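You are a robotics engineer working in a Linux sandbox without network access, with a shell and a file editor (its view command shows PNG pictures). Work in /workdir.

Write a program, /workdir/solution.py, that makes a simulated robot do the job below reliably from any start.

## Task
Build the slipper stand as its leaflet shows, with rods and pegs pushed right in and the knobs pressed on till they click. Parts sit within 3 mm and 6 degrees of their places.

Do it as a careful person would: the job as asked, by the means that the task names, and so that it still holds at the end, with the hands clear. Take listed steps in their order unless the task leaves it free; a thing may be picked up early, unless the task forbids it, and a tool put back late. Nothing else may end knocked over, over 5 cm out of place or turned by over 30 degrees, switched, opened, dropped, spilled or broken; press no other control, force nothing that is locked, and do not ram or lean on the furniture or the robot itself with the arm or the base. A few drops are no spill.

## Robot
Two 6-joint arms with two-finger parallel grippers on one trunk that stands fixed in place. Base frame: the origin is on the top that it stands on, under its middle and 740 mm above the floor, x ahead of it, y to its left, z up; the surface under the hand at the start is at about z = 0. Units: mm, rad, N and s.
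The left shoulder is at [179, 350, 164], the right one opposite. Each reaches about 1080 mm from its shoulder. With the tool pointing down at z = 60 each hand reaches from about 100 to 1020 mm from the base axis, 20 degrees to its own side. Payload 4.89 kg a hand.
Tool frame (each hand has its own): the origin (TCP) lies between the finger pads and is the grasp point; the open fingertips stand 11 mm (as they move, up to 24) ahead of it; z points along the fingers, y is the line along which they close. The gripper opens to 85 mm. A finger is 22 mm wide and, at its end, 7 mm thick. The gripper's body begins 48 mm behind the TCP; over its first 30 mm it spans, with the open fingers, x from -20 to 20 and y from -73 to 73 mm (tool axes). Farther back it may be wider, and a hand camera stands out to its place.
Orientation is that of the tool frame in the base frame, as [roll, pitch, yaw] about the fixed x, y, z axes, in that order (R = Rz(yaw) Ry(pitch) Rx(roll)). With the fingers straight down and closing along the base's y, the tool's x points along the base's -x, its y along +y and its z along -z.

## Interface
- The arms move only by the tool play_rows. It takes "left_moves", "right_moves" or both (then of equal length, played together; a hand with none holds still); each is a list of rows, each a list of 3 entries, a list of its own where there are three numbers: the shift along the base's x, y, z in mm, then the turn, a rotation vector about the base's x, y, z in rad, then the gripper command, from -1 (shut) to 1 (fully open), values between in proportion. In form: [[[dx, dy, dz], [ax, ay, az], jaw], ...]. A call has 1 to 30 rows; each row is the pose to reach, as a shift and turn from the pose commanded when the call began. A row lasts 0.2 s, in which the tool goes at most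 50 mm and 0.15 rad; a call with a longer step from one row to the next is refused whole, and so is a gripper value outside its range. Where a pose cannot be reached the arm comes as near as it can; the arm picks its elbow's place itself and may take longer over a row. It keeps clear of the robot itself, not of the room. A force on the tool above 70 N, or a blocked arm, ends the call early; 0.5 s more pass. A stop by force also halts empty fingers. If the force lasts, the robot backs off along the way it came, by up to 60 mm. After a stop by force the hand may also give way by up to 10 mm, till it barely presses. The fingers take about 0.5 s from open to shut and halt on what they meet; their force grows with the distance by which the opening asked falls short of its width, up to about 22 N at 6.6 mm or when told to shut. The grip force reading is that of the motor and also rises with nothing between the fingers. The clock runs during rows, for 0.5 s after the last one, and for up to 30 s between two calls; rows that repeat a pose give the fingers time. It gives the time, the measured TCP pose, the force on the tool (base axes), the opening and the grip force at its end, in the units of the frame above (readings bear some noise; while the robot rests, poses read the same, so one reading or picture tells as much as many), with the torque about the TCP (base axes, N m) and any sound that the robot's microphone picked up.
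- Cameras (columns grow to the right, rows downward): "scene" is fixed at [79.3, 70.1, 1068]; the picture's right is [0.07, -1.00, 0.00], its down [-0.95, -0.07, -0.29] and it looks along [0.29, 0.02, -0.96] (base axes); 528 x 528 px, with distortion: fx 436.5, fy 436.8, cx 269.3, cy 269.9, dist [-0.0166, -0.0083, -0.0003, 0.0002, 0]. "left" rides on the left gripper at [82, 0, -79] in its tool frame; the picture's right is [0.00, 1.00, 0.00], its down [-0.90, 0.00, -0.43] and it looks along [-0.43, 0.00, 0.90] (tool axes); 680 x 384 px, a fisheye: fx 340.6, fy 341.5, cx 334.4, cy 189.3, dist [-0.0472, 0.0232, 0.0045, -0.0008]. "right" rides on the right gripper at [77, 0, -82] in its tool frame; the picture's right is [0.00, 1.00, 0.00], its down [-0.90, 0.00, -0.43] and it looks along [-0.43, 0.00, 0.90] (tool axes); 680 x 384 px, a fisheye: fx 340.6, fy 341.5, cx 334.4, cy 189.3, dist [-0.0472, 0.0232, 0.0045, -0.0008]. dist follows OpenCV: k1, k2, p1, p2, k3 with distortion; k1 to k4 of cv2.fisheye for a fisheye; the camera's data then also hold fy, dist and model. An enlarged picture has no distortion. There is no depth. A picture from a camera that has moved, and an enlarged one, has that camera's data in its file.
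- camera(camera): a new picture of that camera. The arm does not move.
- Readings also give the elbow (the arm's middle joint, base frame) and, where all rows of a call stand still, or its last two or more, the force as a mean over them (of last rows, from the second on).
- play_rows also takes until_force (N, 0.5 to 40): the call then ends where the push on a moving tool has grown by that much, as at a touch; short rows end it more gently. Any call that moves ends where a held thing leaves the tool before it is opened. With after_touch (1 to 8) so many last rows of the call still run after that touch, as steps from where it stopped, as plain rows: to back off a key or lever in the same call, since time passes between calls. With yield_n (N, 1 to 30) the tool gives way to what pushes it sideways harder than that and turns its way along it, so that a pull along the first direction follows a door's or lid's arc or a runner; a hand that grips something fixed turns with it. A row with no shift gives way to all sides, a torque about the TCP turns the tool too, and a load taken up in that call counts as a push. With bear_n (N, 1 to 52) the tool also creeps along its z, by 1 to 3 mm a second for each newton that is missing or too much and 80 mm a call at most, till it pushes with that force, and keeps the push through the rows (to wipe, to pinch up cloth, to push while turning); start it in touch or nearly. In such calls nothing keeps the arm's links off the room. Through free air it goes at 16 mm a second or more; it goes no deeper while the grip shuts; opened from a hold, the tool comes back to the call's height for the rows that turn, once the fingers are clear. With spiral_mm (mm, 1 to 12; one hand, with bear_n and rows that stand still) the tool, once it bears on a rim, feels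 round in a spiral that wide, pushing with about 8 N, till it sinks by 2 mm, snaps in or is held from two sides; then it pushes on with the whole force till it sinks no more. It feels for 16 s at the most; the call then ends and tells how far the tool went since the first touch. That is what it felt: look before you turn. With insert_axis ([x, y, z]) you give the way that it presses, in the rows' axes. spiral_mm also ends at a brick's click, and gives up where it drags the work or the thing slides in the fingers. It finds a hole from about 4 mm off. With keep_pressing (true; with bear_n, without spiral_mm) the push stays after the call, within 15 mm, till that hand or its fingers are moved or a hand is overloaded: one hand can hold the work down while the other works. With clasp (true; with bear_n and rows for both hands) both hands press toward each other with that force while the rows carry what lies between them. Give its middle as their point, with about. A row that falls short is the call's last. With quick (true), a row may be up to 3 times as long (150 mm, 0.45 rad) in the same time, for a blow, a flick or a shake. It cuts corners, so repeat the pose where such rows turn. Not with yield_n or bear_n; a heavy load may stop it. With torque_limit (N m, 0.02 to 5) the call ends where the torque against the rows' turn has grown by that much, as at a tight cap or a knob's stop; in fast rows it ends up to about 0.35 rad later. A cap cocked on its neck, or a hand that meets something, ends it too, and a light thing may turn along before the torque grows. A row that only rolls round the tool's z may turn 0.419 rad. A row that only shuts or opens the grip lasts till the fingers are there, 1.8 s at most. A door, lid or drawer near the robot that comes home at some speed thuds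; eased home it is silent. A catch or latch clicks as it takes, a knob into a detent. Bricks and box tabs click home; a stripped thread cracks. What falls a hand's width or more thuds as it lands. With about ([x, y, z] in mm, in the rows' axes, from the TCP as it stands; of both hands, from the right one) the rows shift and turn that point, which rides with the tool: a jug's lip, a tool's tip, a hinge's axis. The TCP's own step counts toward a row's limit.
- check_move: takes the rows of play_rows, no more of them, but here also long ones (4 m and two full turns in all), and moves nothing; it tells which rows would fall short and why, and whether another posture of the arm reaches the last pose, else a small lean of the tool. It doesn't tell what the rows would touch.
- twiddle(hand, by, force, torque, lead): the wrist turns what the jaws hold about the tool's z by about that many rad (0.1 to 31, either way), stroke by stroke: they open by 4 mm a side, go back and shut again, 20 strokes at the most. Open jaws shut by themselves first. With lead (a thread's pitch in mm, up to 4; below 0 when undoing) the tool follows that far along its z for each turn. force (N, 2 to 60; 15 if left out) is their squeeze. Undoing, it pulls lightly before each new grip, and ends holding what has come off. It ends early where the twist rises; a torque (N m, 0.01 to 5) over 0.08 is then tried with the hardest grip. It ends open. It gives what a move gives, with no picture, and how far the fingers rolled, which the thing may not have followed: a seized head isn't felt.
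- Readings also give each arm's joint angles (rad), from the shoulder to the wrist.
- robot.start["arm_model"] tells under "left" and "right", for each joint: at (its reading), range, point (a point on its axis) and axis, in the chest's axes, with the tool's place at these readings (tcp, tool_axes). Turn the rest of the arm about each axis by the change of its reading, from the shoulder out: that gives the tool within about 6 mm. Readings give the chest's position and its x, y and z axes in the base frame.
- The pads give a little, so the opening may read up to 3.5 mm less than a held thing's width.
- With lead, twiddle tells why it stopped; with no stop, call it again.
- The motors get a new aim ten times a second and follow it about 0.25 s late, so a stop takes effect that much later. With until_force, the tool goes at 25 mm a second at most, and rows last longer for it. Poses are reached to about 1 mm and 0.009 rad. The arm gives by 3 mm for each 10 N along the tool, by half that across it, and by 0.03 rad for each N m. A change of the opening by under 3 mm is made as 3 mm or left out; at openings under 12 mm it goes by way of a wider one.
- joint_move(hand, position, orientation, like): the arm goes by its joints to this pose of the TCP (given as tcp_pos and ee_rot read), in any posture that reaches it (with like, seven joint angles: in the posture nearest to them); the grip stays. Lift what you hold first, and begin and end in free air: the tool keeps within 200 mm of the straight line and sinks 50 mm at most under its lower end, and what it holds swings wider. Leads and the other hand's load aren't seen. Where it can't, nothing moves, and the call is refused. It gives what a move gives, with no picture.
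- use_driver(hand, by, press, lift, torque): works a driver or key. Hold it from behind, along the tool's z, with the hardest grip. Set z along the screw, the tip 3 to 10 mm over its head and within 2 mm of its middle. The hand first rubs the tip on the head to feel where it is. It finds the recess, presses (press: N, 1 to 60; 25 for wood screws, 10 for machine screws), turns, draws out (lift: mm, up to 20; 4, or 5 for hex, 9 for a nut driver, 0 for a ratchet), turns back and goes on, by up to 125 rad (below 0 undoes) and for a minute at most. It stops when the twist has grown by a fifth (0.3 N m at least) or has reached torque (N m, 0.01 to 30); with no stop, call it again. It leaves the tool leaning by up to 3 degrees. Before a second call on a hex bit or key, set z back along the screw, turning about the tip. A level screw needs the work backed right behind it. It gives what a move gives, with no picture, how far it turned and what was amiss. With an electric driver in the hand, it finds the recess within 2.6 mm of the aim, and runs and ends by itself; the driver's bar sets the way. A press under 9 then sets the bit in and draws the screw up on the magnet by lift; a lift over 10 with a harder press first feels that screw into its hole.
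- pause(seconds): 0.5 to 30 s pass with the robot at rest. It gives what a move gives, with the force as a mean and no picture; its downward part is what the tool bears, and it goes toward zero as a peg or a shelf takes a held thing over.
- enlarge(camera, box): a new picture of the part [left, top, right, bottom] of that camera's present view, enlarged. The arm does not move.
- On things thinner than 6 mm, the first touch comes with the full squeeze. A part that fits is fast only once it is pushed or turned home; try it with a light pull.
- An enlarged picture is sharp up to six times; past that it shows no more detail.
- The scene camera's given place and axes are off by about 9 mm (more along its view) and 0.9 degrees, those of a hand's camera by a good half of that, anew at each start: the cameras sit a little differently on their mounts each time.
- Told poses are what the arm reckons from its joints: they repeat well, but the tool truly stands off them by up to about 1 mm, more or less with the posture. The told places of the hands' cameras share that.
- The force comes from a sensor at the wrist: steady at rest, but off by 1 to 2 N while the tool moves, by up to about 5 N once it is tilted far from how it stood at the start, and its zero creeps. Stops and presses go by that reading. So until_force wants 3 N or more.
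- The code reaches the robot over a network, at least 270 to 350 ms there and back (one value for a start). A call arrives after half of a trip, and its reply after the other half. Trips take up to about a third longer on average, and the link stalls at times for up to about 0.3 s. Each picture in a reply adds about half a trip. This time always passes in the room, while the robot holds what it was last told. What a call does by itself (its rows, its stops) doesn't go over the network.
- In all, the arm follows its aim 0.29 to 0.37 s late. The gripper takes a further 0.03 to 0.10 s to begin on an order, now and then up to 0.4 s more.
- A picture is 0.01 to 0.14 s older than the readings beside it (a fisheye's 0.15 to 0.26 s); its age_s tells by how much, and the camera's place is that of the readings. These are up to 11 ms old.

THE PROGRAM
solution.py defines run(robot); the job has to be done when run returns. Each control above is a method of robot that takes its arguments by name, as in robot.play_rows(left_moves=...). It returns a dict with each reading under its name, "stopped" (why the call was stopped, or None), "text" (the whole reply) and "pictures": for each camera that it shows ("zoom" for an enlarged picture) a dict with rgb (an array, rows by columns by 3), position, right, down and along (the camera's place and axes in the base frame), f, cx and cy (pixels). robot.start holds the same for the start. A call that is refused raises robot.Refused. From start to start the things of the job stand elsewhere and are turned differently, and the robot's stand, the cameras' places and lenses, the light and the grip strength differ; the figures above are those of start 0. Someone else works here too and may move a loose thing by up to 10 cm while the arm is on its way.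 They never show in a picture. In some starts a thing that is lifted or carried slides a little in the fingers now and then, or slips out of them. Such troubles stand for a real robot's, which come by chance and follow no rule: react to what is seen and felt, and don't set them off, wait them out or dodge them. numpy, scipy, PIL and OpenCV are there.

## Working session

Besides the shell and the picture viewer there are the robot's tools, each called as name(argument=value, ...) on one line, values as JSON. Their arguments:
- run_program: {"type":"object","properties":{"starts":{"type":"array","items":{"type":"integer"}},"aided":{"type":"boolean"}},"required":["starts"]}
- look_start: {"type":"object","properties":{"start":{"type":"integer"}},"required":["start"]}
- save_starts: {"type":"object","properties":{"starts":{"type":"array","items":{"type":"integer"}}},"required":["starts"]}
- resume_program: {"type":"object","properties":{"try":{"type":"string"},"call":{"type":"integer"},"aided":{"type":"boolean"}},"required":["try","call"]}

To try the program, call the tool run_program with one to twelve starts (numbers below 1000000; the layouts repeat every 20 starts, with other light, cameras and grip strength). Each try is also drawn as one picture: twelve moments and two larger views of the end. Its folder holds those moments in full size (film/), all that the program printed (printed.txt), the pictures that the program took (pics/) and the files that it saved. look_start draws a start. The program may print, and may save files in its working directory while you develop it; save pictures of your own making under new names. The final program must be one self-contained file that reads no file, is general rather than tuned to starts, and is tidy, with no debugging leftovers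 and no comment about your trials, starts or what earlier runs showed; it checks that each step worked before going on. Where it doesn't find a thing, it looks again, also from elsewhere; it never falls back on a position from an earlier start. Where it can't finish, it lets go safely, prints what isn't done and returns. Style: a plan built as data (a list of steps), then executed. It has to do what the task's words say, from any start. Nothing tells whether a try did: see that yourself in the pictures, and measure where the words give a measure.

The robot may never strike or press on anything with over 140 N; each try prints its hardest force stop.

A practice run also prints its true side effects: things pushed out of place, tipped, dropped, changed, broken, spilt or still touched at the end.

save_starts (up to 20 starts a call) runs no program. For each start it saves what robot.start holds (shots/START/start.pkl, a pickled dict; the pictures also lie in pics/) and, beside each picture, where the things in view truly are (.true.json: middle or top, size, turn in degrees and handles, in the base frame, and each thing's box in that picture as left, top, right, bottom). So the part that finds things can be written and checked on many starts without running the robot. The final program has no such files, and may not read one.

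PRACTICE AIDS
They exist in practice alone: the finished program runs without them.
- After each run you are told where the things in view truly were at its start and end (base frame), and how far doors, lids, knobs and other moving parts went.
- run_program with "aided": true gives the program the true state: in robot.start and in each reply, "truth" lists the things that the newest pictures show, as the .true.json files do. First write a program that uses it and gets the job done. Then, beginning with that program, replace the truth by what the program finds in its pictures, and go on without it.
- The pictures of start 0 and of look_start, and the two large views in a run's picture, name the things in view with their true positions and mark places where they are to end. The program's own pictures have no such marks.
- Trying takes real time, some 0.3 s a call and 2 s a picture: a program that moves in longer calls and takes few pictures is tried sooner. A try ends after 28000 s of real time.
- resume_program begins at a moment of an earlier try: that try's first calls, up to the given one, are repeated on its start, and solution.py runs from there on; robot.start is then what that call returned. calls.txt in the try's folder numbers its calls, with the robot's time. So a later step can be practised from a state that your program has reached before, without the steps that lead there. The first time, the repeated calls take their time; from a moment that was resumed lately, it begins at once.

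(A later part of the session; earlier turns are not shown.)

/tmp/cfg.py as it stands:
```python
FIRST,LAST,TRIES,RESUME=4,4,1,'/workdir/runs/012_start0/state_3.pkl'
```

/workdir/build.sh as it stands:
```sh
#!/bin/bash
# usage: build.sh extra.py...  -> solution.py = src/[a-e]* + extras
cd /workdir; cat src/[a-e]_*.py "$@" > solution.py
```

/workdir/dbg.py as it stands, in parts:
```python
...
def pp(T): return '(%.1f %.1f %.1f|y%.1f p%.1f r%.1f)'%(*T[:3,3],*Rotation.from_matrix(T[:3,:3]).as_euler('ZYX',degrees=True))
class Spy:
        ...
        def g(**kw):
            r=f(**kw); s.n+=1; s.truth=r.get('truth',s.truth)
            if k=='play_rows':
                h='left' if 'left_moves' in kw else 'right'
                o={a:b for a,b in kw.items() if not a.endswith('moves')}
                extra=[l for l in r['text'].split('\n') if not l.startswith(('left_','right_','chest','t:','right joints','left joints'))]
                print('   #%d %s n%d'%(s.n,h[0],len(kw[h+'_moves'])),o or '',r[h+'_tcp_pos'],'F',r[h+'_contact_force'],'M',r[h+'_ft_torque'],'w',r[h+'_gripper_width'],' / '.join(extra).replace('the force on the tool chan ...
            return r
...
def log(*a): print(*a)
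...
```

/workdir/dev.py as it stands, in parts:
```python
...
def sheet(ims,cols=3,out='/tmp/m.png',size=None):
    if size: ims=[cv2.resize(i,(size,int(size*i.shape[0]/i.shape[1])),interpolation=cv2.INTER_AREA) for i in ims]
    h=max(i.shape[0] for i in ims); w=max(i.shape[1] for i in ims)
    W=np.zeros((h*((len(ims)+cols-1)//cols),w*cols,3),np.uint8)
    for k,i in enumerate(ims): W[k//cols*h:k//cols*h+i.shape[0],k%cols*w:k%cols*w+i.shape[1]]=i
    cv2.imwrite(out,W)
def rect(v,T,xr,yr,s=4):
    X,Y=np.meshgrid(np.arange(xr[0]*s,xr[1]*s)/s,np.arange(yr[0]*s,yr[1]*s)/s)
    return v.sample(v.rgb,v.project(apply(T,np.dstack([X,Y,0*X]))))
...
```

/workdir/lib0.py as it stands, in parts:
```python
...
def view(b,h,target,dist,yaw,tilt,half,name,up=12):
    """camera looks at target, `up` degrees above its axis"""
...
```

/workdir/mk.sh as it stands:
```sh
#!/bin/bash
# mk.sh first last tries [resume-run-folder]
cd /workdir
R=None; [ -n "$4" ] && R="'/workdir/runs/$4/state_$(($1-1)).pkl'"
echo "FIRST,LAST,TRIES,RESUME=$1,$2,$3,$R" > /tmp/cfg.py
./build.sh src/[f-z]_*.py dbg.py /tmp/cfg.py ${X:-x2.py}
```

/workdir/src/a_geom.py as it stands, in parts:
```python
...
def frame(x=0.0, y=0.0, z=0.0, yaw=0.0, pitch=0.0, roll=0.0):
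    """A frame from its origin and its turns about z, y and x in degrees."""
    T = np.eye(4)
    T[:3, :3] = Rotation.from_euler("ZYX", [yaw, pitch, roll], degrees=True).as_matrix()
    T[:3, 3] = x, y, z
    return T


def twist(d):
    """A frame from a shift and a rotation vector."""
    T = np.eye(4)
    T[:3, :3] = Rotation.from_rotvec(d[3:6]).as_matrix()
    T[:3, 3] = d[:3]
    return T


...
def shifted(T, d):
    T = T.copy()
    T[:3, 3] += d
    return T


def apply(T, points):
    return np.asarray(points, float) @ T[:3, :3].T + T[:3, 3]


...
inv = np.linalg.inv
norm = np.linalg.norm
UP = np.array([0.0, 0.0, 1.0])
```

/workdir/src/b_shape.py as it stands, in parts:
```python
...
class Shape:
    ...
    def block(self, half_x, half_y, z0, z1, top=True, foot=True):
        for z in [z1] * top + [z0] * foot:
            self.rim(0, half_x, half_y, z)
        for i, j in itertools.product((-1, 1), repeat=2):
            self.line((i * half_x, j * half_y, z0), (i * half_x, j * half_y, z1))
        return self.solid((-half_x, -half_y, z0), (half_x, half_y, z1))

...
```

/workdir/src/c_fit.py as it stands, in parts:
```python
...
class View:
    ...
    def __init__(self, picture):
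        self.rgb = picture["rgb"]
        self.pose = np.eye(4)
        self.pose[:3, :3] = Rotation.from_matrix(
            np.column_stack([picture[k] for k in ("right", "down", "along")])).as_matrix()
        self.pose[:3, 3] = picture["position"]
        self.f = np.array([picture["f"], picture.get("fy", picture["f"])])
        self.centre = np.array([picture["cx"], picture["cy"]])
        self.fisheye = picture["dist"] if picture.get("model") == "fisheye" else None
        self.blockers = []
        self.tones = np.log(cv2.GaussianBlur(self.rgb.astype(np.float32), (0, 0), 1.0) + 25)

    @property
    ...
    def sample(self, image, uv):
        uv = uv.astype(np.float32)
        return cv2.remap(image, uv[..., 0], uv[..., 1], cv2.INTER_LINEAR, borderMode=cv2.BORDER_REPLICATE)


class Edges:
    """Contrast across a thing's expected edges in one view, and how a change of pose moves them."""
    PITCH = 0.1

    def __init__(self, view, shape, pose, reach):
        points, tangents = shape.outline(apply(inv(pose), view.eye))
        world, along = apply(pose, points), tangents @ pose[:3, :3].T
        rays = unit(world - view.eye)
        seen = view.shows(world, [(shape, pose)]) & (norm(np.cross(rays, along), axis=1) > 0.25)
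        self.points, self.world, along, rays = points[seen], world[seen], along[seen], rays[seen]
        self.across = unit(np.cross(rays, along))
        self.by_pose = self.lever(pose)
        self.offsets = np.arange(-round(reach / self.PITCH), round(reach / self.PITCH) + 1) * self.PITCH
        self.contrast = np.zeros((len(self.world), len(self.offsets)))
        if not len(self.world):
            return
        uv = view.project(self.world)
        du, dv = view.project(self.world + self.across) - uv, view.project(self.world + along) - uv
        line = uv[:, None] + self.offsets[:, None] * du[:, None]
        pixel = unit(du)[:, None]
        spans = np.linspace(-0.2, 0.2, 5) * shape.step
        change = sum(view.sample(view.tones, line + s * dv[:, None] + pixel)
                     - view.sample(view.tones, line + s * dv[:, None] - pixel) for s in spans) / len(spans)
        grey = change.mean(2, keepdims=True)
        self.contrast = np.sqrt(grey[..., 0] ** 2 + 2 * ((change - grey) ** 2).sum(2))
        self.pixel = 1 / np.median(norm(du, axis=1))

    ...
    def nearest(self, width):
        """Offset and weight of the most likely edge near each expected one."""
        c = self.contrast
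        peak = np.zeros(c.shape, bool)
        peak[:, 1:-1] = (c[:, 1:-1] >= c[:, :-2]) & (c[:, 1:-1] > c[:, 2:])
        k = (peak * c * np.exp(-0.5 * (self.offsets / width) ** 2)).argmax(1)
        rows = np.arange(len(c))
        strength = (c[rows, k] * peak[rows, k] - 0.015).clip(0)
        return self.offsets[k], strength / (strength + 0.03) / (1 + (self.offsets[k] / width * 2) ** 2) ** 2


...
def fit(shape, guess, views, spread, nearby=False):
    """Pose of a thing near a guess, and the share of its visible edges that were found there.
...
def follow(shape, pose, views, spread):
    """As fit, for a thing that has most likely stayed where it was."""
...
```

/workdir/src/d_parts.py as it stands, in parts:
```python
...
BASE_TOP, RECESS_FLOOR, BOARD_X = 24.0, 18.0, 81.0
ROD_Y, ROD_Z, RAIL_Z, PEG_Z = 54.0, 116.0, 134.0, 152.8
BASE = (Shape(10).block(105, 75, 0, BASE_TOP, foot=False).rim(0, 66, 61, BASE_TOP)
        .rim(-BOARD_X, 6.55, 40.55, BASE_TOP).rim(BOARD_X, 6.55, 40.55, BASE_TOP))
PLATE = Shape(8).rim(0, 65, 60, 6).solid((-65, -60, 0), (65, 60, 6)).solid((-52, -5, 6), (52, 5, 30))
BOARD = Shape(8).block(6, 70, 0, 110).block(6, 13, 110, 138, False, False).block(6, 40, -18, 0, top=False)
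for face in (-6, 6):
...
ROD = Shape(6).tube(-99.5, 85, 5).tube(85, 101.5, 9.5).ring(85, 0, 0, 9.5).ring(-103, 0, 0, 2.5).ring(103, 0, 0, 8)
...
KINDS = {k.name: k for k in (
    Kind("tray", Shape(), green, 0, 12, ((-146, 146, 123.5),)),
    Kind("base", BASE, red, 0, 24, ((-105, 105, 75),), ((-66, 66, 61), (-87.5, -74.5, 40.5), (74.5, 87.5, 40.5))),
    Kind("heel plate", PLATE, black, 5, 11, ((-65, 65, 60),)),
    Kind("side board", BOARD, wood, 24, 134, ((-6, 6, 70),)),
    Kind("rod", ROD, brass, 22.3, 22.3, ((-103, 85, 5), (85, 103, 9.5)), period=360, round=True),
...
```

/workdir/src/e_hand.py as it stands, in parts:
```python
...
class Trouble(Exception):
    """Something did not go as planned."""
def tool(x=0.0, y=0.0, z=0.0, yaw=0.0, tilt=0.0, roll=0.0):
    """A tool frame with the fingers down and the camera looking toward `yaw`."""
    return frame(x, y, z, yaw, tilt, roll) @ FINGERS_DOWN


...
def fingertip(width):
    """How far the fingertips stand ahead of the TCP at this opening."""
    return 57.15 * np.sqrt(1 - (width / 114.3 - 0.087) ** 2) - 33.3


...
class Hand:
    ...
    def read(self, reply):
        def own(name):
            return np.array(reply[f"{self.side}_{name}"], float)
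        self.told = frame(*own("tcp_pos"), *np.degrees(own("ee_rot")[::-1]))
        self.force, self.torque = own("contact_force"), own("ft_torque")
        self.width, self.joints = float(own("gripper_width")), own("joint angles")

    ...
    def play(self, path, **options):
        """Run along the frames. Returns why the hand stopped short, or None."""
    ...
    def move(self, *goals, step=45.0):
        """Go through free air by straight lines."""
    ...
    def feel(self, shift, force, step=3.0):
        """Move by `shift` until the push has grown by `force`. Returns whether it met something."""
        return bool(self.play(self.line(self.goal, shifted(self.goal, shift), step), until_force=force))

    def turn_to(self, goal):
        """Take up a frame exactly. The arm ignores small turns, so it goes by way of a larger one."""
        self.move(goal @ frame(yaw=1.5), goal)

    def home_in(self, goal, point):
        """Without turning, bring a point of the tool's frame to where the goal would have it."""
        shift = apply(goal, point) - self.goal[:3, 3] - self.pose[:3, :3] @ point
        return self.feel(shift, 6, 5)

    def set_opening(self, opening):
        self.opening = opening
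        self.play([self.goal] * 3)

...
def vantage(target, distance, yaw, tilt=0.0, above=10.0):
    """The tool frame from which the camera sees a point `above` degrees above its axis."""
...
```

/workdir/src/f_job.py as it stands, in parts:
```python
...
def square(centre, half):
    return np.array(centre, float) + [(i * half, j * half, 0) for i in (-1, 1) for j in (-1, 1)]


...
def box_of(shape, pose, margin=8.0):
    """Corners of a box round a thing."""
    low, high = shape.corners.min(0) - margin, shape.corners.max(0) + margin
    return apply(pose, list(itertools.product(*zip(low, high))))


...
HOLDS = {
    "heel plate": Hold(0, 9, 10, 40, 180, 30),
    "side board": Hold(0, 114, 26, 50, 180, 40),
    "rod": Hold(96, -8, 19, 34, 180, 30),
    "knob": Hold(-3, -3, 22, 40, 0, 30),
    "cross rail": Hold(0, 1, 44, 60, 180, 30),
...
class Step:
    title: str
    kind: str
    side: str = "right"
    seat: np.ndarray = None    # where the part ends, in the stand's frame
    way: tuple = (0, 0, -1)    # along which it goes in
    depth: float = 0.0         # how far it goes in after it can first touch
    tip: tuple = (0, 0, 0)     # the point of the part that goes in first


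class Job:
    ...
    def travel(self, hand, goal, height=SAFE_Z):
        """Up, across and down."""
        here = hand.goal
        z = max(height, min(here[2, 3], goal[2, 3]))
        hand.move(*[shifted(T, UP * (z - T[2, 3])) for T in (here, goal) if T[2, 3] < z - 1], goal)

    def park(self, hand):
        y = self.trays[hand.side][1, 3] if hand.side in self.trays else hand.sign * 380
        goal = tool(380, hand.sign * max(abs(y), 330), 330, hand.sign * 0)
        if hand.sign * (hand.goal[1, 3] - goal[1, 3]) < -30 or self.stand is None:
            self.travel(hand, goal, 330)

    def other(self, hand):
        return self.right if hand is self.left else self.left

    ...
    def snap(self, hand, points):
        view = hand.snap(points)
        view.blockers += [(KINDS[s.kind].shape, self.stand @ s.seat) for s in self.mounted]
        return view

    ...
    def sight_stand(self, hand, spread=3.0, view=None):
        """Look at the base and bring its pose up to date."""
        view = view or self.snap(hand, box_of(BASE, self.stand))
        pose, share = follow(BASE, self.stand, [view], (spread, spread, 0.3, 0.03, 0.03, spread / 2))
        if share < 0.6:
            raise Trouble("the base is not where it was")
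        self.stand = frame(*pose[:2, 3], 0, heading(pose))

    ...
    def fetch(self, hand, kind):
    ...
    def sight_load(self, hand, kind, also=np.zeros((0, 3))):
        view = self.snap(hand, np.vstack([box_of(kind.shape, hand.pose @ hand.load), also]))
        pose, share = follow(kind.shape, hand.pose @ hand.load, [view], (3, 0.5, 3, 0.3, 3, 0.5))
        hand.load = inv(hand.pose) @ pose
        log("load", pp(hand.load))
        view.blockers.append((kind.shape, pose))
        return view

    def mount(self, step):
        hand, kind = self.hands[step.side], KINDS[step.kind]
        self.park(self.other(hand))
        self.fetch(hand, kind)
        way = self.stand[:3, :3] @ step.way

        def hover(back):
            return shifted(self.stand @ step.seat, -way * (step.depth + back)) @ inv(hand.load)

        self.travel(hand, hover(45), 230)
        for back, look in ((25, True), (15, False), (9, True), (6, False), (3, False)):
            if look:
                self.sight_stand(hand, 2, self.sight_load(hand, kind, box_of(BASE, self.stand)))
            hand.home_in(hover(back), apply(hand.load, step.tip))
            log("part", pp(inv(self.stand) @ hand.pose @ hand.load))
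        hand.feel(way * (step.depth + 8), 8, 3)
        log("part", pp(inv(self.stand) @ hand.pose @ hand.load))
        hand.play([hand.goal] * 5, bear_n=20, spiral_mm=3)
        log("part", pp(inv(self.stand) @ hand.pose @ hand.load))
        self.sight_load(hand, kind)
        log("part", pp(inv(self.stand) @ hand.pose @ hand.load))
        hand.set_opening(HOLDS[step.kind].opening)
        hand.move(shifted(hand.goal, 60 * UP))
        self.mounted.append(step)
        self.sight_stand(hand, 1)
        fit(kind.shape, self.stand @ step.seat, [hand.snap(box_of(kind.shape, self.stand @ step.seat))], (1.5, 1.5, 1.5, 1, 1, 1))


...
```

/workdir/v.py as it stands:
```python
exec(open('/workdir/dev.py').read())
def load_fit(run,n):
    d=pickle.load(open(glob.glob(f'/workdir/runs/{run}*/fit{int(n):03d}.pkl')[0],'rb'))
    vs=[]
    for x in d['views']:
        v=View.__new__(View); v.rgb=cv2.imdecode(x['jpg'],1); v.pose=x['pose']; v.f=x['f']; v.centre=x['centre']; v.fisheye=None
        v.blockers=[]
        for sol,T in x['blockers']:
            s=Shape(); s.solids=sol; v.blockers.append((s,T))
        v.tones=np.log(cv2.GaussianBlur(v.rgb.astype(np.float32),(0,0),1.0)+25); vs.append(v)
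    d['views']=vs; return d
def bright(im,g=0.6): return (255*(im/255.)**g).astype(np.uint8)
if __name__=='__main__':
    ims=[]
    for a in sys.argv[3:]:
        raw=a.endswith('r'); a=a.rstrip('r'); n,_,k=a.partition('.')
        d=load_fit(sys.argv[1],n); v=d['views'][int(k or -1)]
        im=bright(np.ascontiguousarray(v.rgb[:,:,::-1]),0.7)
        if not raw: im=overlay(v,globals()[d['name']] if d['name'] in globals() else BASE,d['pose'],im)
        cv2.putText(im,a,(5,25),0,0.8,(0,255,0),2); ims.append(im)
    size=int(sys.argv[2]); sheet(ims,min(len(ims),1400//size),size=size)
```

```bash
cd /workdir; cut -c1-200 runs/014*/printed.txt; ls runs/014*
```

```text
   #1 l n14  [378.2, 429.0, 329.3] F [0.2, 0.0, -0.1] M [-0.01, 0.02, 0.03] w 50.5 
   #2 r n4  [434.5, -207.3, 422.9] F [-0.2, -0.2, 0.6] M [0.05, -0.08, 0.0] w 85.1 
found rod [(0.77, '(279.0 -197.5 22.3|y-93.0 p0.0 r0.0)'), (0.73, '(324.0 -200.5 22.3|y-93.0 p0.0 r0.0)'), (0.38, '(253.5 -199.0 22.3|y-78.0 p0.0 r0.0)'), (0.36, '(352.5 -206.5 22.3|y-111.0 p0.0 r0.0)
   #5 r n13  [274.0, -292.7, 168.5] F [0.1, -0.3, 0.2] M [0.03, 0.01, 0.01] w 33.8 
   fit001 ROD (277.7 -198.4 22.1|y-92.6 p-0.0 r-0.0) 0.68
   #7 r n2  [273.1, -293.9, 83.6] F [0.1, -0.3, 0.0] M [0.04, -0.02, -0.01] w 33.8 
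   fit002 ROD (277.6 -198.4 22.0|y-92.7 p-0.0 r-0.0) 0.76
   #9 r n1  [272.6, -294.2, 66.5] F [-0.2, -0.2, 0.0] M [0.03, -0.03, 0.0] w 33.8 
   #10 r n6 {'until_force': 5} [273.4, -294.0, 38.0] F [-0.4, -0.2, 0.3] M [0.01, -0.07, 0.01] w 33.8 
   #11 r n3  [273.2, -294.0, 38.0] F [-1.0, -0.1, 0.1] M [-0.04, 0.02, 0.02] w 18.6 
width 18.6 force [-1.  -0.1  0.1]
   #12 r n3  [272.8, -294.4, 68.5] F [0.0, -0.5, -1.2] M [0.02, -0.01, -0.01] w 18.6 
width 18.6 force [-0.1 -0.2 -1. ] [-0.02 -0.03 -0.01]
   fit003 ROD~ (277.3 -199.1 52.9|y-92.6 p-0.5 r0.0) 0.69
   fit004 ROD (277.2 -199.1 52.6|y-92.6 p-0.6 r0.0) 0.72
load (-95.9 -0.1 15.7|y0.1 p0.3 r179.9)
   #15 r n10  [319.8, -192.6, 132.2] F [0.0, 0.0, -0.6] M [-0.06, -0.03, 0.0] w 18.6 
   fit005 ROD~ (325.7 -97.9 116.3|y-93.6 p-0.3 r-0.1) 0.86
load (-95.8 -0.0 15.9|y0.1 p0.4 r179.9)
   #17 l n12  [330.9, 1.0, 304.8] F [-0.3, 0.5, 0.1] M [-0.1, -0.04, 0.02] w 50.5 
   fit006 BOARD (388.9 27.8 24.5|y-93.6 p-0.1 r-0.3) 0.77
   #19 l n7  [310.5, 26.5, 302.1] F [-0.4, -0.7, 0.1] M [0.09, -0.06, 0.04] w 50.5 
   fit007 BOARD (388.6 28.5 24.5|y-93.7 p-0.0 r-0.2) 0.89
   #21 l n12  [354.3, 23.7, 302.2] F [-1.1, -0.9, -0.5] M [0.09, -0.13, 0.03] w 50.5 
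   fit008 BOARD (389.0 28.4 23.9|y-93.7 p-0.1 r-0.2) 0.75
   fit009 ROD (326.6 -97.7 116.3|y-92.9 p0.9 r-0.1) 0.56
(325.7 -97.9 116.3|y-93.6 p-0.3 r-0.1)
                                                                                                                                                                                                        
calls.txt
film
film.png
fit001.pkl
fit002.pkl
fit003.pkl
fit004.pkl
fit005.pkl
fit006.pkl
fit007.pkl
fit008.pkl
fit009.pkl
pics
printed.txt
solution.py
```

```bash
cd /workdir; python v.py 014 460 1 5 7 9.0 9.1 9.2
```

```text
(no output)
```

View /tmp/m.png

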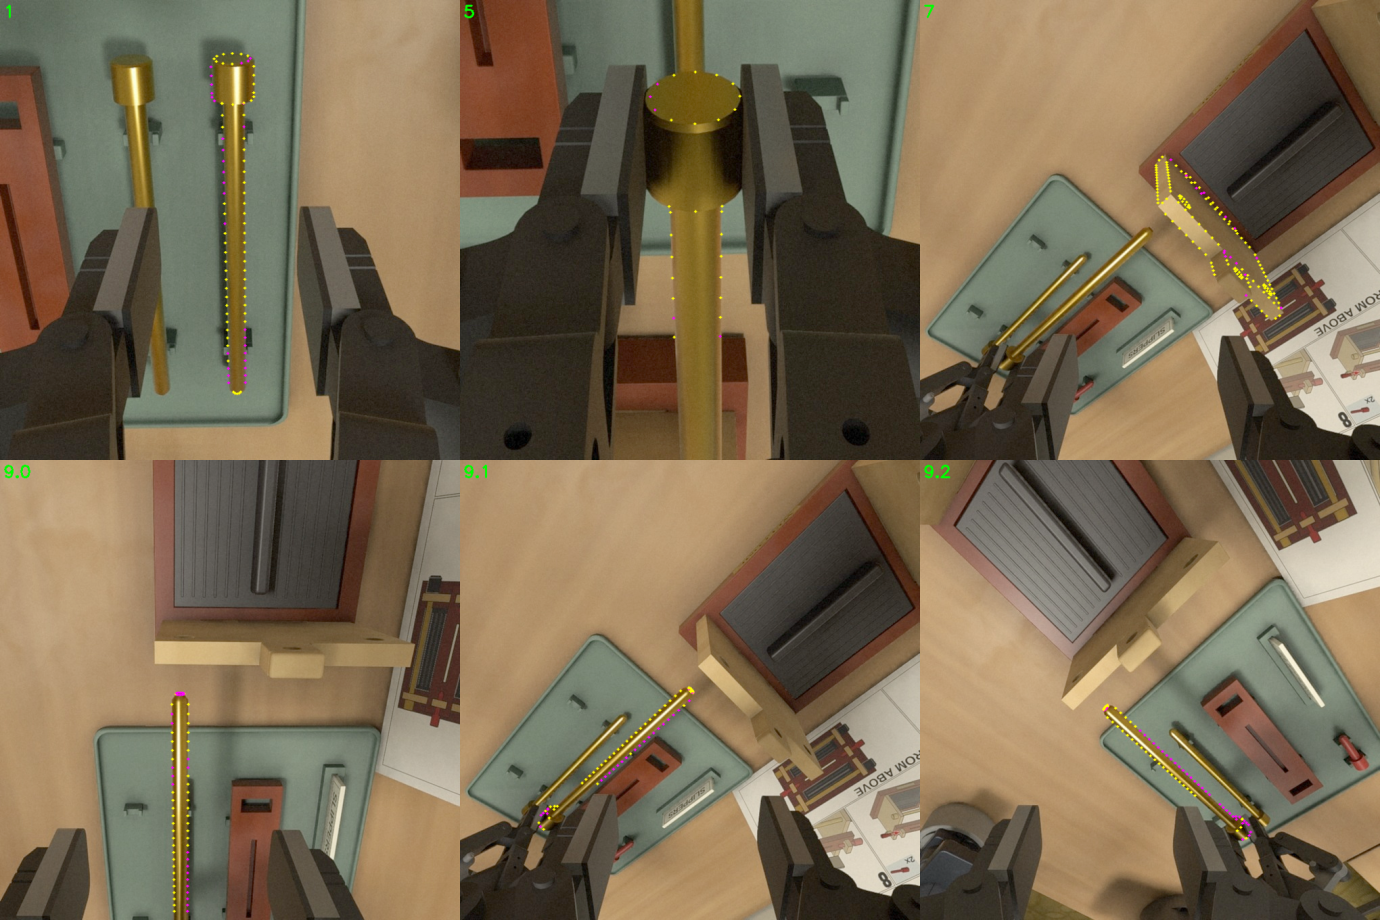

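```bash
cd /workdir; cat > t9.py <<'EOF'
exec(open('/workdir/v.py').read().split("if __name__")[0])
d=load_fit('014',9); ims=[]
T=d['guess']
for v in d['views']:
    eye=apply(inv(T),v.eye); a=np.degrees(np.arctan2(eye[2],eye[1]))
    P=T@frame(roll=a-90)
    im=rect(v,P,(-112,0),(-12,12),12)[:,:,::-1].copy()
    for y in (-5,5): im[int((y+12)*12),::6]=(255,255,0)
    im[::6,int((-103+112)*12)]=(255,255,0)
    ims.append(im); print(a)
sheet(ims,1)
EOF
python t9.py
```

```text
90.05114538287529
107.9048416189371
72.42757562011236
```

View /tmp/m.png

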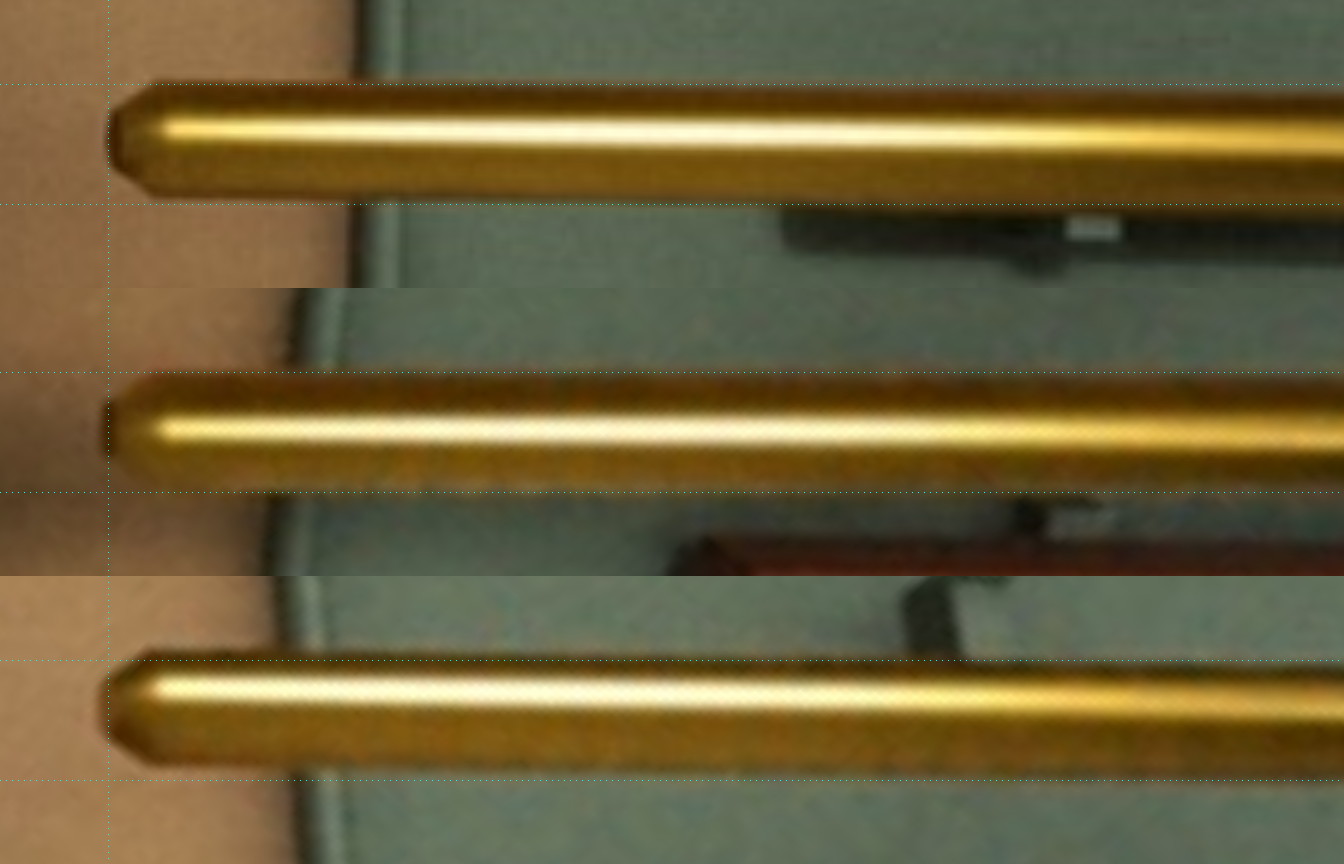

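```bash
cd /workdir; python - <<'EOF'
s=open('src/c_fit.py').read()
s=s.replace("        self.tones = np.log(cv2.GaussianBlur(self.rgb.astype(np.float32), (0, 0), 1.0) + 25)\n","        self.tones = cv2.GaussianBlur(self.rgb.astype(np.float32), (0, 0), 1.0) + 25\n")
a=s.index("        change = sum(view.sample"); b=s.index("        self.pixel =")
s=s[:a]+'''        ahead, behind = (sum(view.sample(view.tones, line + s * dv[:, None] + side * pixel) for s in spans)
                         for side in (1, -1))
        self.contrast = size_of(np.log(ahead / behind))
        self.slope = size_of(ahead - behind)
'''+s[b:]
s=s.replace('''        self.contrast = np.zeros((len(self.world), len(self.offsets)))
''','''        self.contrast = self.slope = np.zeros((len(self.world), len(self.offsets)))
''')
s=s.replace('''class Edges:''','''def size_of(change):
    """The size of a change of colour, with hue counting for more than lightness."""
    grey = change.mean(-1, keepdims=True)
    return np.sqrt(grey[..., 0] ** 2 + 2 * ((change - grey) ** 2).sum(-1))


class Edges:''')
s=s.replace('''        c = self.contrast
        peak = np.zeros(c.shape, bool)
        peak[:, 1:-1] = (c[:, 1:-1] >= c[:, :-2]) & (c[:, 1:-1] > c[:, 2:])
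''','''        c, slope = self.contrast, self.slope
        peak = np.zeros(c.shape, bool)
        peak[:, 1:-1] = (slope[:, 1:-1] >= slope[:, :-2]) & (slope[:, 1:-1] > slope[:, 2:])
''')
open('src/c_fit.py','w').write(s)
s=open('v.py').read()
s=s.replace("np.log(cv2.GaussianBlur(v.rgb.astype(np.float32),(0,0),1.0)+25)","cv2.GaussianBlur(v.rgb.astype(np.float32),(0,0),1.0)+25")
open('v.py','w').write(s)
EOF
cat > refit.py <<'EOF'
exec(open('/workdir/v.py').read().split("if __name__")[0])
for n in sys.argv[2:]:
    d=load_fit(sys.argv[1],n)
    p,sh=fit(globals()[d['name']],d['guess'],d['views'],d['spread'])
    print(n,d['name'],'was',pp(d['pose']),'%.2f'%d['share'],'now',pp(p),'%.2f'%sh)
EOF
python refit.py 014 1 2 4 5 6 7 8 9; python refit.py 011 37 39 40 41 46 48 50 51
```

```text
1 ROD was (277.68 -198.43 22.11 | y-92.61 p-0.02 r-0.00) 0.68 now (277.50 -198.39 22.19 | y-92.72 p0.08 r0.00) 0.83
2 ROD was (277.60 -198.40 22.00 | y-92.67 p-0.03 r-0.00) 0.76 now (277.50 -198.35 22.16 | y-92.73 p0.06 r-0.00) 0.85
4 ROD was (277.25 -199.15 52.63 | y-92.64 p-0.62 r0.01) 0.72 now (277.19 -199.46 52.84 | y-92.62 p-0.71 r0.01) 0.69
5 ROD was (325.70 -97.87 116.33 | y-93.64 p-0.28 r-0.11) 0.86 now (325.66 -98.02 116.32 | y-93.60 p-0.37 r-0.11) 0.86
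6 BOARD was (388.94 27.78 24.48 | y-93.58 p-0.11 r-0.27) 0.77 now (389.00 27.70 24.53 | y-93.57 p-0.15 r-0.24) 0.76
7 BOARD was (388.61 28.55 24.52 | y-93.67 p-0.01 r-0.20) 0.89 now (388.83 28.45 24.22 | y-93.63 p-0.02 r-0.15) 0.87
8 BOARD was (388.97 28.40 23.93 | y-93.66 p-0.12 r-0.22) 0.75 now (388.89 28.55 23.95 | y-93.68 p-0.02 r-0.22) 0.73
9 ROD was (326.63 -97.65 116.31 | y-92.90 p0.91 r-0.10) 0.56 now (326.22 -97.61 116.27 | y-93.02 p0.66 r-0.11) 0.80
37 PLATE was (435.67 366.67 6.97 | y-92.79 p-0.21 r-0.06) 0.93 now (435.67 366.65 5.25 | y-92.79 p-0.14 r-0.09) 0.94
39 PLATE was (370.09 107.80 63.79 | y-82.71 p0.00 r-0.23) 1.00 now (370.04 107.81 62.13 | y-82.67 p0.18 r-0.23) 1.00
40 BASE was (369.06 108.70 0.12 | y-82.99 p-0.00 r0.00) 0.96 now (369.18 108.65 0.08 | y-83.01 p-0.00 r-0.00) 0.87
41 PLATE was (370.20 107.80 30.51 | y-82.70 p0.54 r-0.18) 0.94 now (370.26 107.90 28.70 | y-82.74 p1.26 r-0.17) 0.94
46 BOARD was (436.43 478.61 22.83 | y-92.81 p-0.07 r0.25) 0.78 now (436.38 478.81 22.80 | y-92.77 p0.03 r0.20) 0.79
48 BOARD was (378.21 28.92 75.29 | y-83.03 p0.13 r-0.26) 0.82 now (378.03 28.90 75.45 | y-83.08 p0.14 r-0.29) 0.78
50 BOARD was (379.04 29.40 46.96 | y-83.13 p-0.12 r-0.38) 0.85 now (379.00 29.67 47.24 | y-83.12 p0.09 r-0.36) 0.87
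51 BASE was (369.60 109.29 -0.06 | y-83.27 p-0.00 r0.00) 0.93 now (369.61 109.25 -0.04 | y-83.30 p0.00 r-0.00) 0.95
```

```bash
cd /workdir; python - <<'EOF'
s=open('src/d_parts.py').read()
s=s.replace(".block(6, 40, -18, 0, top=False)",".block(6, 40, -16, 0, top=False)")
open('src/d_parts.py','w').write(s)
s=open('src/e_hand.py').read()
a=s.index('    def turn_to'); b=s.index('    def home_in')
s=s[:a]+'''    def turn_to(self, goal, point, axis):
        """Take up a frame exactly. The arm ignores small turns, so it first rolls a little about an axis."""
        about = frame(*apply(goal, point))
        self.move(about @ twist(np.r_[0, 0, 0, 0.026 * axis]) @ inv(about) @ goal, goal)

'''+s[b:]
open('src/e_hand.py','w').write(s)
s=open('src/f_job.py').read()
s=s.replace('''    depth: float = 0.0         # how far it goes in after it can first touch
''','''    gates: tuple = ()          # how far it is from its seat where it enters an opening
    short: float = 0.0         # how far from its seat the fingers let go of it
''')
a=s.index('    def mount(self'); 
s=s[:a]+'''    def gap(self, hand, step):
        """How far the held part's tip still has to go."""
        return (apply(step.seat, step.tip) - apply(inv(self.stand) @ hand.pose @ hand.load, step.tip)) @ step.way

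    def before(self, hand, step, distance):
        """The tool's frame that has the held part lined up this far before its seat."""
        seat = self.stand @ shifted(step.seat, -distance * np.array(step.way))
        if KINDS[step.kind].round:
            down = inv(hand.load)[:3, 2]
            seat = seat @ frame(roll=np.degrees(np.arctan2(-down[1], -down[2])) * -1)
        return seat @ inv(hand.load)

    def line_up(self, hand, step, gate):
        kind = KINDS[step.kind]
        self.sight_stand(hand, 2, self.sight_load(hand, kind, box_of(BASE, self.stand)))
        hand.turn_to(self.before(hand, step, gate + 9), apply(hand.load, step.tip), self.stand[:3, :3] @ step.way)
        self.sight_stand(hand, 2, self.sight_load(hand, kind, box_of(BASE, self.stand)))
        hand.home_in(self.before(hand, step, gate + 3), apply(hand.load, step.tip))
        log("part", pp(inv(self.stand) @ hand.pose @ hand.load), apply(inv(self.stand) @ hand.pose @ hand.load, step.tip))

    def insert(self, hand, step):
        way = self.stand[:3, :3] @ step.way
        for gate, end in zip(step.gates, [g + 20 for g in step.gates[1:]] + [step.short or -3]):
            self.line_up(hand, step, gate)
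            hand.feel(way * (self.gap(hand, step) - end), 5, 6)
            log("part", pp(inv(self.stand) @ hand.pose @ hand.load), self.gap(hand, step))
            if self.gap(hand, step) > max(end, 0) + 2 and step.way[2]:
                hand.play([hand.goal] * 5, bear_n=12, spiral_mm=3)
                log("part", pp(inv(self.stand) @ hand.pose @ hand.load), self.gap(hand, step))

    def mount(self, step):
        hand, kind = self.hands[step.side], KINDS[step.kind]
        self.park(self.other(hand))
        self.fetch(hand, kind)
        self.travel(hand, self.before(hand, step, step.gates[0] + 30), 230)
        self.insert(hand, step)
        hand.set_opening(HOLDS[step.kind].opening)
        hand.move(shifted(hand.goal, 60 * UP))
        self.mounted.append(step)
        if step.short:
            self.prop(hand, step, 103, 4)
            hand.move(shifted(hand.goal, -10 * self.stand[:3, :3] @ step.way), shifted(hand.goal, 60 * UP))

    def prop(self, hand, step, end, force):
        """Put the shut fingers against a part's outer end."""
        way = np.array(step.way, float)
        at = step.seat[:3, 3] - way * (end + 11 + step.short + 12) + UP * (fingertip(0) - 7)
        goal = self.stand @ tool(*at, 180 * (way[0] < 0))
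        hand.opening = 0
        self.travel(hand, goal, 230)
        hand.feel(self.stand[:3, :3] @ way * (step.short + 20), force, 3)
        log("prop", pp(inv(self.stand) @ hand.pose))


LEFT, RIGHT = (-1, 0, 0), (1, 0, 0)
PLAN = [
    Step("base, label to the front", "base"),
    Step("heel plate", "heel plate", "left", frame(z=RECESS_FLOOR), gates=(6,)),
    Step("right side board", "side board", "left", frame(BOARD_X, 0, BASE_TOP), gates=(16,), tip=(0, 0, -16)),
    Step("left side board", "side board", "left", frame(-BOARD_X, 0, BASE_TOP), gates=(16,), tip=(0, 0, -16)),
    Step("back rod", "rod", "right", frame(2, ROD_Y, ROD_Z), LEFT, (188, 26), 10, (-103, 0, 0)),
    Step("front rod", "rod", "right", frame(2, -ROD_Y, ROD_Z), LEFT, (188, 26), 10, (-103, 0, 0)),
    Step("back knob", "knob", "left", frame(-99.5, ROD_Y, ROD_Z), RIGHT, (14,), 0, (12.5, 0, 0)),
    Step("front knob", "knob", "left", frame(-99.5, -ROD_Y, ROD_Z), RIGHT, (14,), 0, (12.5, 0, 0)),
    Step("cross rail", "cross rail", "right", frame(z=RAIL_Z), gates=(34,)),
    Step("right peg", "peg", "right", frame(90, 0, PEG_Z), LEFT, (27,), 8, (-30, 0, 0)),
    Step("left peg", "peg", "left", frame(-90, 0, PEG_Z, 180), RIGHT, (27,), 8, (-30, 0, 0)),
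    Step("sign", "sign", "right", frame(z=RAIL_Z + 6), gates=(8,)),
]

'''
s=s.replace('''        if share < 0.6:
            raise Trouble("the base is not where it was")''','''        if share < 0.6 and not self.mounted[2:]:
            raise Trouble("the base is not where it was")
        if share < 0.6: return''')
open('src/f_job.py','w').write(s)
EOF
./mk.sh 4 5 1 012_start0
```

```text
(no output)
```

resume_program(try="012_start0", call=149)

```text
start 0: the program ran to its end; ended at 373 s after 60 calls; force stops 0; side effects: none; picture: runs/015_start0/film.png
truly, at the start (base frame, mm): slipper stand base middle [355.0, 124.0, 12.0], turned -25.0 degrees; heel plate middle [436.0, 367.0, 20.0], turned -93.0 degrees; cross rail middle [388.0, -201.0, 20.0], turned -93.0 degrees; slipper sign middle [460.0, -145.0, 22.0], turned -93.0 degrees; side board middle [439.0, 539.0, 86.0], turned -93.0 degrees; brass rod middle [277.0, -199.0, 22.0], turned -3.0 degrees; locking peg middle [310.0, 353.0, 22.0], turned 178.0 degrees; side board middle [436.0, 479.0, 86.0], turned -93.0 degrees; brass rod middle [322.0, -201.0, 22.0], turned -3.0 degrees; locking peg middle [454.0, -285.0, 22.0], turned -174.0 degrees; rod knob middle [319.0, 515.0, 22.0], turned -2.0 degrees; rod knob middle [316.0, 445.0, 22.0], turned -2.0 degrees; slipper stand leaflet middle [606.0, 104.0, 133.0], turned -93.0 degrees; board tray middle [399.0, 429.0, 11.0], turned -93.0 degrees; rod tray middle [369.0, -201.0, 10.0], turned -93.0 degrees
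truly, at the end (base frame, mm): slipper stand base middle [410.0, 148.0, 12.0], turned -75.0 degrees; heel plate middle [410.0, 147.0, 33.0], turned -75.0 degrees; cross rail middle [388.0, -201.0, 20.0], turned -93.0 degrees; slipper sign middle [460.0, -145.0, 22.0], turned -93.0 degrees; side board middle [389.0, 226.0, 88.0], turned -75.0 degrees; brass rod middle [512.0, 51.0, 24.0], turned 65.0 degrees; locking peg middle [311.0, 353.0, 22.0], turned 177.0 degrees; side board middle [431.0, 70.0, 88.0], turned -75.0 degrees; brass rod middle [233.0, 107.0, 8.0], turned -7.0 degrees; locking peg middle [454.0, -284.0, 22.0], turned 178.0 degrees; rod knob middle [319.0, 515.0, 22.0], turned -2.0 degrees; rod knob middle [316.0, 445.0, 22.0], turned -2.0 degrees; rod tray middle [369.0, -201.0, 10.0], turned -93.0 degrees; slipper stand leaflet middle [609.0, 104.0, 133.0], turned -93.0 degrees; board tray middle [399.0, 429.0, 11.0], turned -93.0 degrees
 r-0.2) 0.88
load (-95.6 -0.1 17.0|y-0.2 p1.5 r179.9)
   fit034 BASE~ (393.3 109.1 0.0|y-93.6 p-0.0 r0.0) 0.04
   fit035 BASE (393.3 107.5 -0.0|y-93.6 p0.0 r0.0) 0.04
   #54 r n2 {'until_force': 6} [330.9, -14.9, 130.6] F [-0.1, -0.6, -0.7] M [0.01, -0.04, 0.0] w 18.2 
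part (31.6 -54.2 115.9|y0.2 p-0.1 r-0.1) [-71.42 -54.63 115.66]
   #55 r n4 {'until_force': 5} [333.1, 4.8, 130.7] F [0.1, -0.5, -0.4] M [0.0, -0.01, 0.0] w 18.2 
part (11.8 -53.3 116.0|y0.2 p-0.1 r-0.1) 9.783580106656458
   #56 r n3  [333.0, 4.7, 130.7] F [0.0, -0.1, 0.2] M [0.0, -0.03, 0.01] w 33.4 heard: thud
   #57 r n2  [333.1, 4.9, 191.1] F [0.0, -0.2, -0.5] M [0.02, -0.02, -0.01] w 33.4 
   #58 r n5  [330.1, -25.8, 133.0] F [-0.1, -0.2, 0.1] M [0.02, -0.03, 0.02] w 0.0 
   #59 r n11 {'until_force': 4} [332.6, 3.7, 132.7] F [0.4, -0.3, 0.1] M [0.04, 0.03, 0.0] w 0.0 
prop (108.9 -53.8 132.7|y-0.0 p-0.0 r-179.9)
   #60 r n3  [332.1, 3.8, 193.1] F [-0.1, 0.1, -0.2] M [-0.03, -0.04, 0.0] w 0.0 
STATE 5 after call 60
```

```bash
cd /workdir; grep -E 'TROUBLE|===|^part|^load|^prop|bear_n|TOUCH|STATE|Error|BASE' runs/015_start0/printed.txt | cut -c1-220
```

```text
=== step 4 back rod
load (-95.3 -0.1 16.4|y0.1 p0.4 r-179.9)
load (-94.9 -0.1 16.5|y0.0 p0.5 r-179.9)
   fit006 BASE~ (393.3 109.0 0.0|y-93.7 p0.0 r0.0) 0.00
   fit007 BASE (393.3 109.0 0.0|y-93.7 p0.0 r0.0) 0.00
load (-94.9 -0.1 16.6|y-0.0 p0.6 r-179.9)
   fit010 BASE~ (393.3 109.0 0.0|y-93.7 p0.0 r0.0) 0.00
   fit011 BASE (393.3 109.0 0.0|y-93.7 p0.0 r0.0) 0.00
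part (192.8 54.5 116.9|y0.0 p0.1 r-0.3) [ 89.77  54.4  117.12]
   #20 r n20 {'until_force': 5} [429.9, -170.7, 131.4] F [0.0, -0.3, -0.5] M [-0.03, 0.0, -0.01] w 18.2 stopped in row 4 (right hand): TOUCH
part (181.7 54.4 115.9|y0.0 p0.1 r-0.3) 179.65080117975245
load (-94.8 -0.1 16.7|y-0.0 p0.6 r-179.9)
   fit014 BASE~ (393.3 109.0 0.0|y-93.7 p0.0 r0.0) 0.00
   fit015 BASE (393.3 109.0 0.0|y-93.7 p0.0 r0.0) 0.00
load (-94.9 -0.2 16.6|y-0.1 p0.8 r-179.9)
   fit018 BASE~ (393.4 108.8 -0.0|y-93.6 p0.0 r-0.0) 0.10
   fit019 BASE (393.7 111.0 0.0|y-93.6 p-0.0 r-0.0) 0.00
part (31.4 54.0 117.6|y-1.0 p-0.1 r0.4) [-71.59  55.72 117.44]
part (13.6 54.5 117.0|y-1.1 p-0.4 r0.4) 11.651738830992628
prop (108.4 53.9 133.2|y-0.1 p0.1 r180.0)
STATE 4 after call 30
=== step 5 front rod
load (-96.1 -0.1 16.0|y-0.0 p0.6 r179.9)
load (-95.9 -0.1 16.3|y-0.0 p0.9 r179.9)
   fit024 BASE~ (393.3 109.0 0.0|y-93.7 p0.0 r0.0) 0.00
   fit025 BASE (393.3 109.0 0.0|y-93.7 p0.0 r0.0) 0.00
load (-95.8 -0.1 16.6|y-0.1 p1.2 r179.9)
   fit027 BASE~ (393.3 109.0 0.0|y-93.7 p0.0 r0.0) 0.00
   fit028 BASE (393.3 109.0 0.0|y-93.7 p0.0 r0.0) 0.00
part (193.7 -54.3 116.8|y0.0 p-0.2 r0.1) [ 90.67 -54.34 116.4 ]
part (47.9 -54.4 117.0|y0.0 p-0.2 r0.1) 45.87815260807285
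load (-95.6 -0.0 16.8|y-0.2 p1.4 r179.9)
   fit030 BASE~ (393.2 108.8 -0.0|y-93.7 p0.0 r0.0) 0.13
   fit031 BASE (393.2 108.8 -0.0|y-93.7 p0.0 r0.0) 0.09
load (-95.6 -0.1 17.0|y-0.2 p1.5 r179.9)
   fit034 BASE~ (393.3 109.1 0.0|y-93.6 p-0.0 r0.0) 0.04
   fit035 BASE (393.3 107.5 -0.0|y-93.6 p0.0 r0.0) 0.04
part (31.6 -54.2 115.9|y0.2 p-0.1 r-0.1) [-71.42 -54.63 115.66]
part (11.8 -53.3 116.0|y0.2 p-0.1 r-0.1) 9.783580106656458
prop (108.9 -53.8 132.7|y-0.0 p-0.0 r-179.9)
STATE 5 after call 60
```

```bash
cd /workdir; python - <<'EOF'
s=open('src/f_job.py').read()
a=s.index('    def line_up'); b=s.index('    def mount(self')
s=s[:a]+'''    def witness(self, hand, step, gate):
        """The other hand's camera measures the rod against the hole that it enters next, from two sides."""
        other, views = self.other(hand), []
        hole = apply(step.seat, step.tip) - gate * np.array(step.way)
        board = self.stand @ frame(np.copysign(BOARD_X, hole[0]), 0, BASE_TOP)
        for lean in (27, -27):
            goal = self.stand @ frame(*hole, roll=lean + 0.1 * hole[1]) @ vantage((10, 0, 0), 200, 180, 10, 3)
            self.travel(other, goal, 240 if norm(goal[:2, 3] - other.goal[:2, 3]) < 130 else 300)
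            view = self.snap(other, apply(self.stand, square(hole + (35, 0, 0), 75)))
            view.blockers = view.blockers[:1] + [(ROD, hand.pose @ hand.load)]
            seen, share = follow(BOARD, board, [view], (3, 3, 1, 1, 1.5, 0.5))
            if share < 0.5:
                raise Trouble("the side board is not where it was")
            there = apply(self.stand, hole)
            log("board off", apply(inv(self.stand) @ seen @ inv(board), there) - hole)
            view.pose = shifted(view.pose, there - apply(seen @ inv(board), there))
            view.blockers[1:] = [(BOARD, self.stand @ frame(x, 0, BASE_TOP)) for x in (-BOARD_X, BOARD_X)]
            views.append(view)
        pose, share = fit(ROD, hand.pose @ hand.load, views, (1.5, 1.5, 2.5, 0.03, 1.2, 0.5))
        if share < 0.5:
            raise Trouble("the rod is not to be seen")
        log("witness", apply(inv(self.stand) @ pose, step.tip), pp(inv(self.stand) @ pose), "own", apply(inv(self.stand) @ hand.pose @ hand.load, step.tip), pp(inv(self.stand) @ hand.pose @ hand.load))
        hand.load = inv(hand.pose) @ pose

    def look(self, hand, step, gate):
        if step.kind == "rod":
            self.sight_load(hand, KINDS[step.kind])
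            self.witness(hand, step, gate)
        else:
            self.sight_stand(hand, 2, self.sight_load(hand, KINDS[step.kind], box_of(BASE, self.stand)))

    def line_up(self, hand, step, gate):
        self.look(hand, step, gate)
        hand.turn_to(self.before(hand, step, gate + 9), apply(hand.load, step.tip), self.stand[:3, :3] @ step.way)
        self.look(hand, step, gate)
        hand.home_in(self.before(hand, step, gate + 3), apply(hand.load, step.tip))
        log("part", pp(inv(self.stand) @ hand.pose @ hand.load), apply(inv(self.stand) @ hand.pose @ hand.load, step.tip))

    def insert(self, hand, step):
        way = self.stand[:3, :3] @ step.way
        for gate, end in zip(step.gates, [g + 20 for g in step.gates[1:]] + [step.short or -3]):
            self.line_up(hand, step, gate)
            hand.feel(way * (self.gap(hand, step) - end), 5, 6)
            log("part", pp(inv(self.stand) @ hand.pose @ hand.load), self.gap(hand, step))
            if self.gap(hand, step) > max(end, 0) + 2 and step.way[2]:
                hand.play([hand.goal] * 5, bear_n=12, spiral_mm=3)
                log("part", pp(inv(self.stand) @ hand.pose @ hand.load), self.gap(hand, step))
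            if self.gap(hand, step) > max(end, 0) + 3:
                raise RuntimeError("blocked")

'''+s[b:]
open('src/f_job.py','w').write(s)
EOF
./mk.sh 4 5 1 012_start0
cat > g.sh <<'EOF'
#!/bin/bash
# g.sh run [extra pattern]
grep -E "TROUBLE|===|bear_n|TOUCH|heard|STATE|Error|^[a-z]${2:+|$2}" /workdir/runs/$1*/printed.txt | grep -vE '^(found|width|cal|label|pivot|slid)' | cut -c1-${W:-200}
EOF
chmod +x g.sh
```

```text
(no output)
```

resume_program(try="012_start0", call=149)

```text
start 0: the program ran to its end; ended at 326 s after 33 calls; force stops 0; side effects: none; picture: runs/016_start0/film.png
truly, at the start (base frame, mm): slipper stand base middle [355.0, 124.0, 12.0], turned -25.0 degrees; heel plate middle [436.0, 367.0, 20.0], turned -93.0 degrees; cross rail middle [388.0, -201.0, 20.0], turned -93.0 degrees; slipper sign middle [460.0, -145.0, 22.0], turned -93.0 degrees; side board middle [439.0, 539.0, 86.0], turned -93.0 degrees; brass rod middle [277.0, -199.0, 22.0], turned -3.0 degrees; locking peg middle [310.0, 353.0, 22.0], turned 178.0 degrees; side board middle [436.0, 479.0, 86.0], turned -93.0 degrees; brass rod middle [322.0, -201.0, 22.0], turned -3.0 degrees; locking peg middle [454.0, -285.0, 22.0], turned -174.0 degrees; rod knob middle [319.0, 515.0, 22.0], turned -2.0 degrees; rod knob middle [316.0, 445.0, 22.0], turned -2.0 degrees; slipper stand leaflet middle [606.0, 104.0, 133.0], turned -93.0 degrees; board tray middle [399.0, 429.0, 11.0], turned -93.0 degrees; rod tray middle [369.0, -201.0, 10.0], turned -93.0 degrees
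truly, at the end (base frame, mm): slipper stand base middle [393.0, 109.0, 12.0], turned -94.0 degrees; heel plate middle [392.0, 108.0, 33.0], turned -94.0 degrees; cross rail middle [388.0, -201.0, 20.0], turned -93.0 degrees; slipper sign middle [460.0, -145.0, 22.0], turned -93.0 degrees; side board middle [398.0, 190.0, 88.0], turned -93.0 degrees; brass rod middle [444.0, 59.0, 111.0], turned 33.0 degrees; locking peg middle [311.0, 353.0, 22.0], turned 177.0 degrees; side board middle [388.0, 29.0, 88.0], turned -94.0 degrees; brass rod middle [322.0, -201.0, 22.0], turned -3.0 degrees; locking peg middle [454.0, -284.0, 22.0], turned 178.0 degrees; rod knob middle [319.0, 515.0, 22.0], turned -2.0 degrees; rod knob middle [316.0, 445.0, 22.0], turned -2.0 degrees; rod tray middle [369.0, -201.0, 10.0], turned -93.0 degrees; slipper stand leaflet middle [606.0, 104.0, 133.0], turned -93.0 degrees
far as the arm can: row 1 (row 1: the arm would meet the other arm; short by 39.0 mm and 0.0 rad)
^^^^^^^^^^^^^^^^^^^^^^^^^^^^^^^^^^^^^^^^^
  File "solution.py", line 683, in travel
    hand.move(*[shifted(T, UP * (z - T[2, 3])) for T in (here, goal) if T[2, 3] < z - 1], goal)
    ~~~~~~~~~^^^^^^^^^^^^^^^^^^^^^^^^^^^^^^^^^^^^^^^^^^^^^^^^^^^^^^^^^^^^^^^^^^^^^^^^^^^^^^^^^^
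  File "solution.py", line 560, in move
    raise Trouble(f"the {self.side} hand was stopped: {short}")
<run_path>.Trouble: the left hand was stopped: out of reach

During handling of the above exception, another exception occurred:

Traceback (most recent call last):
  File "solution.py", line 1077, in run
    h.set_opening(max(h.width+8,22)); h.move(shifted(h.goal,80*UP)); h.opening=85
                                      ~~~~~~^^^^^^^^^^^^^^^^^^^^^^^
  File "solution.py", line 560, in move
    raise Trouble(f"the {self.side} hand was stopped: {short}")
<run_path>.Trouble: the right hand was stopped: out of reach
```

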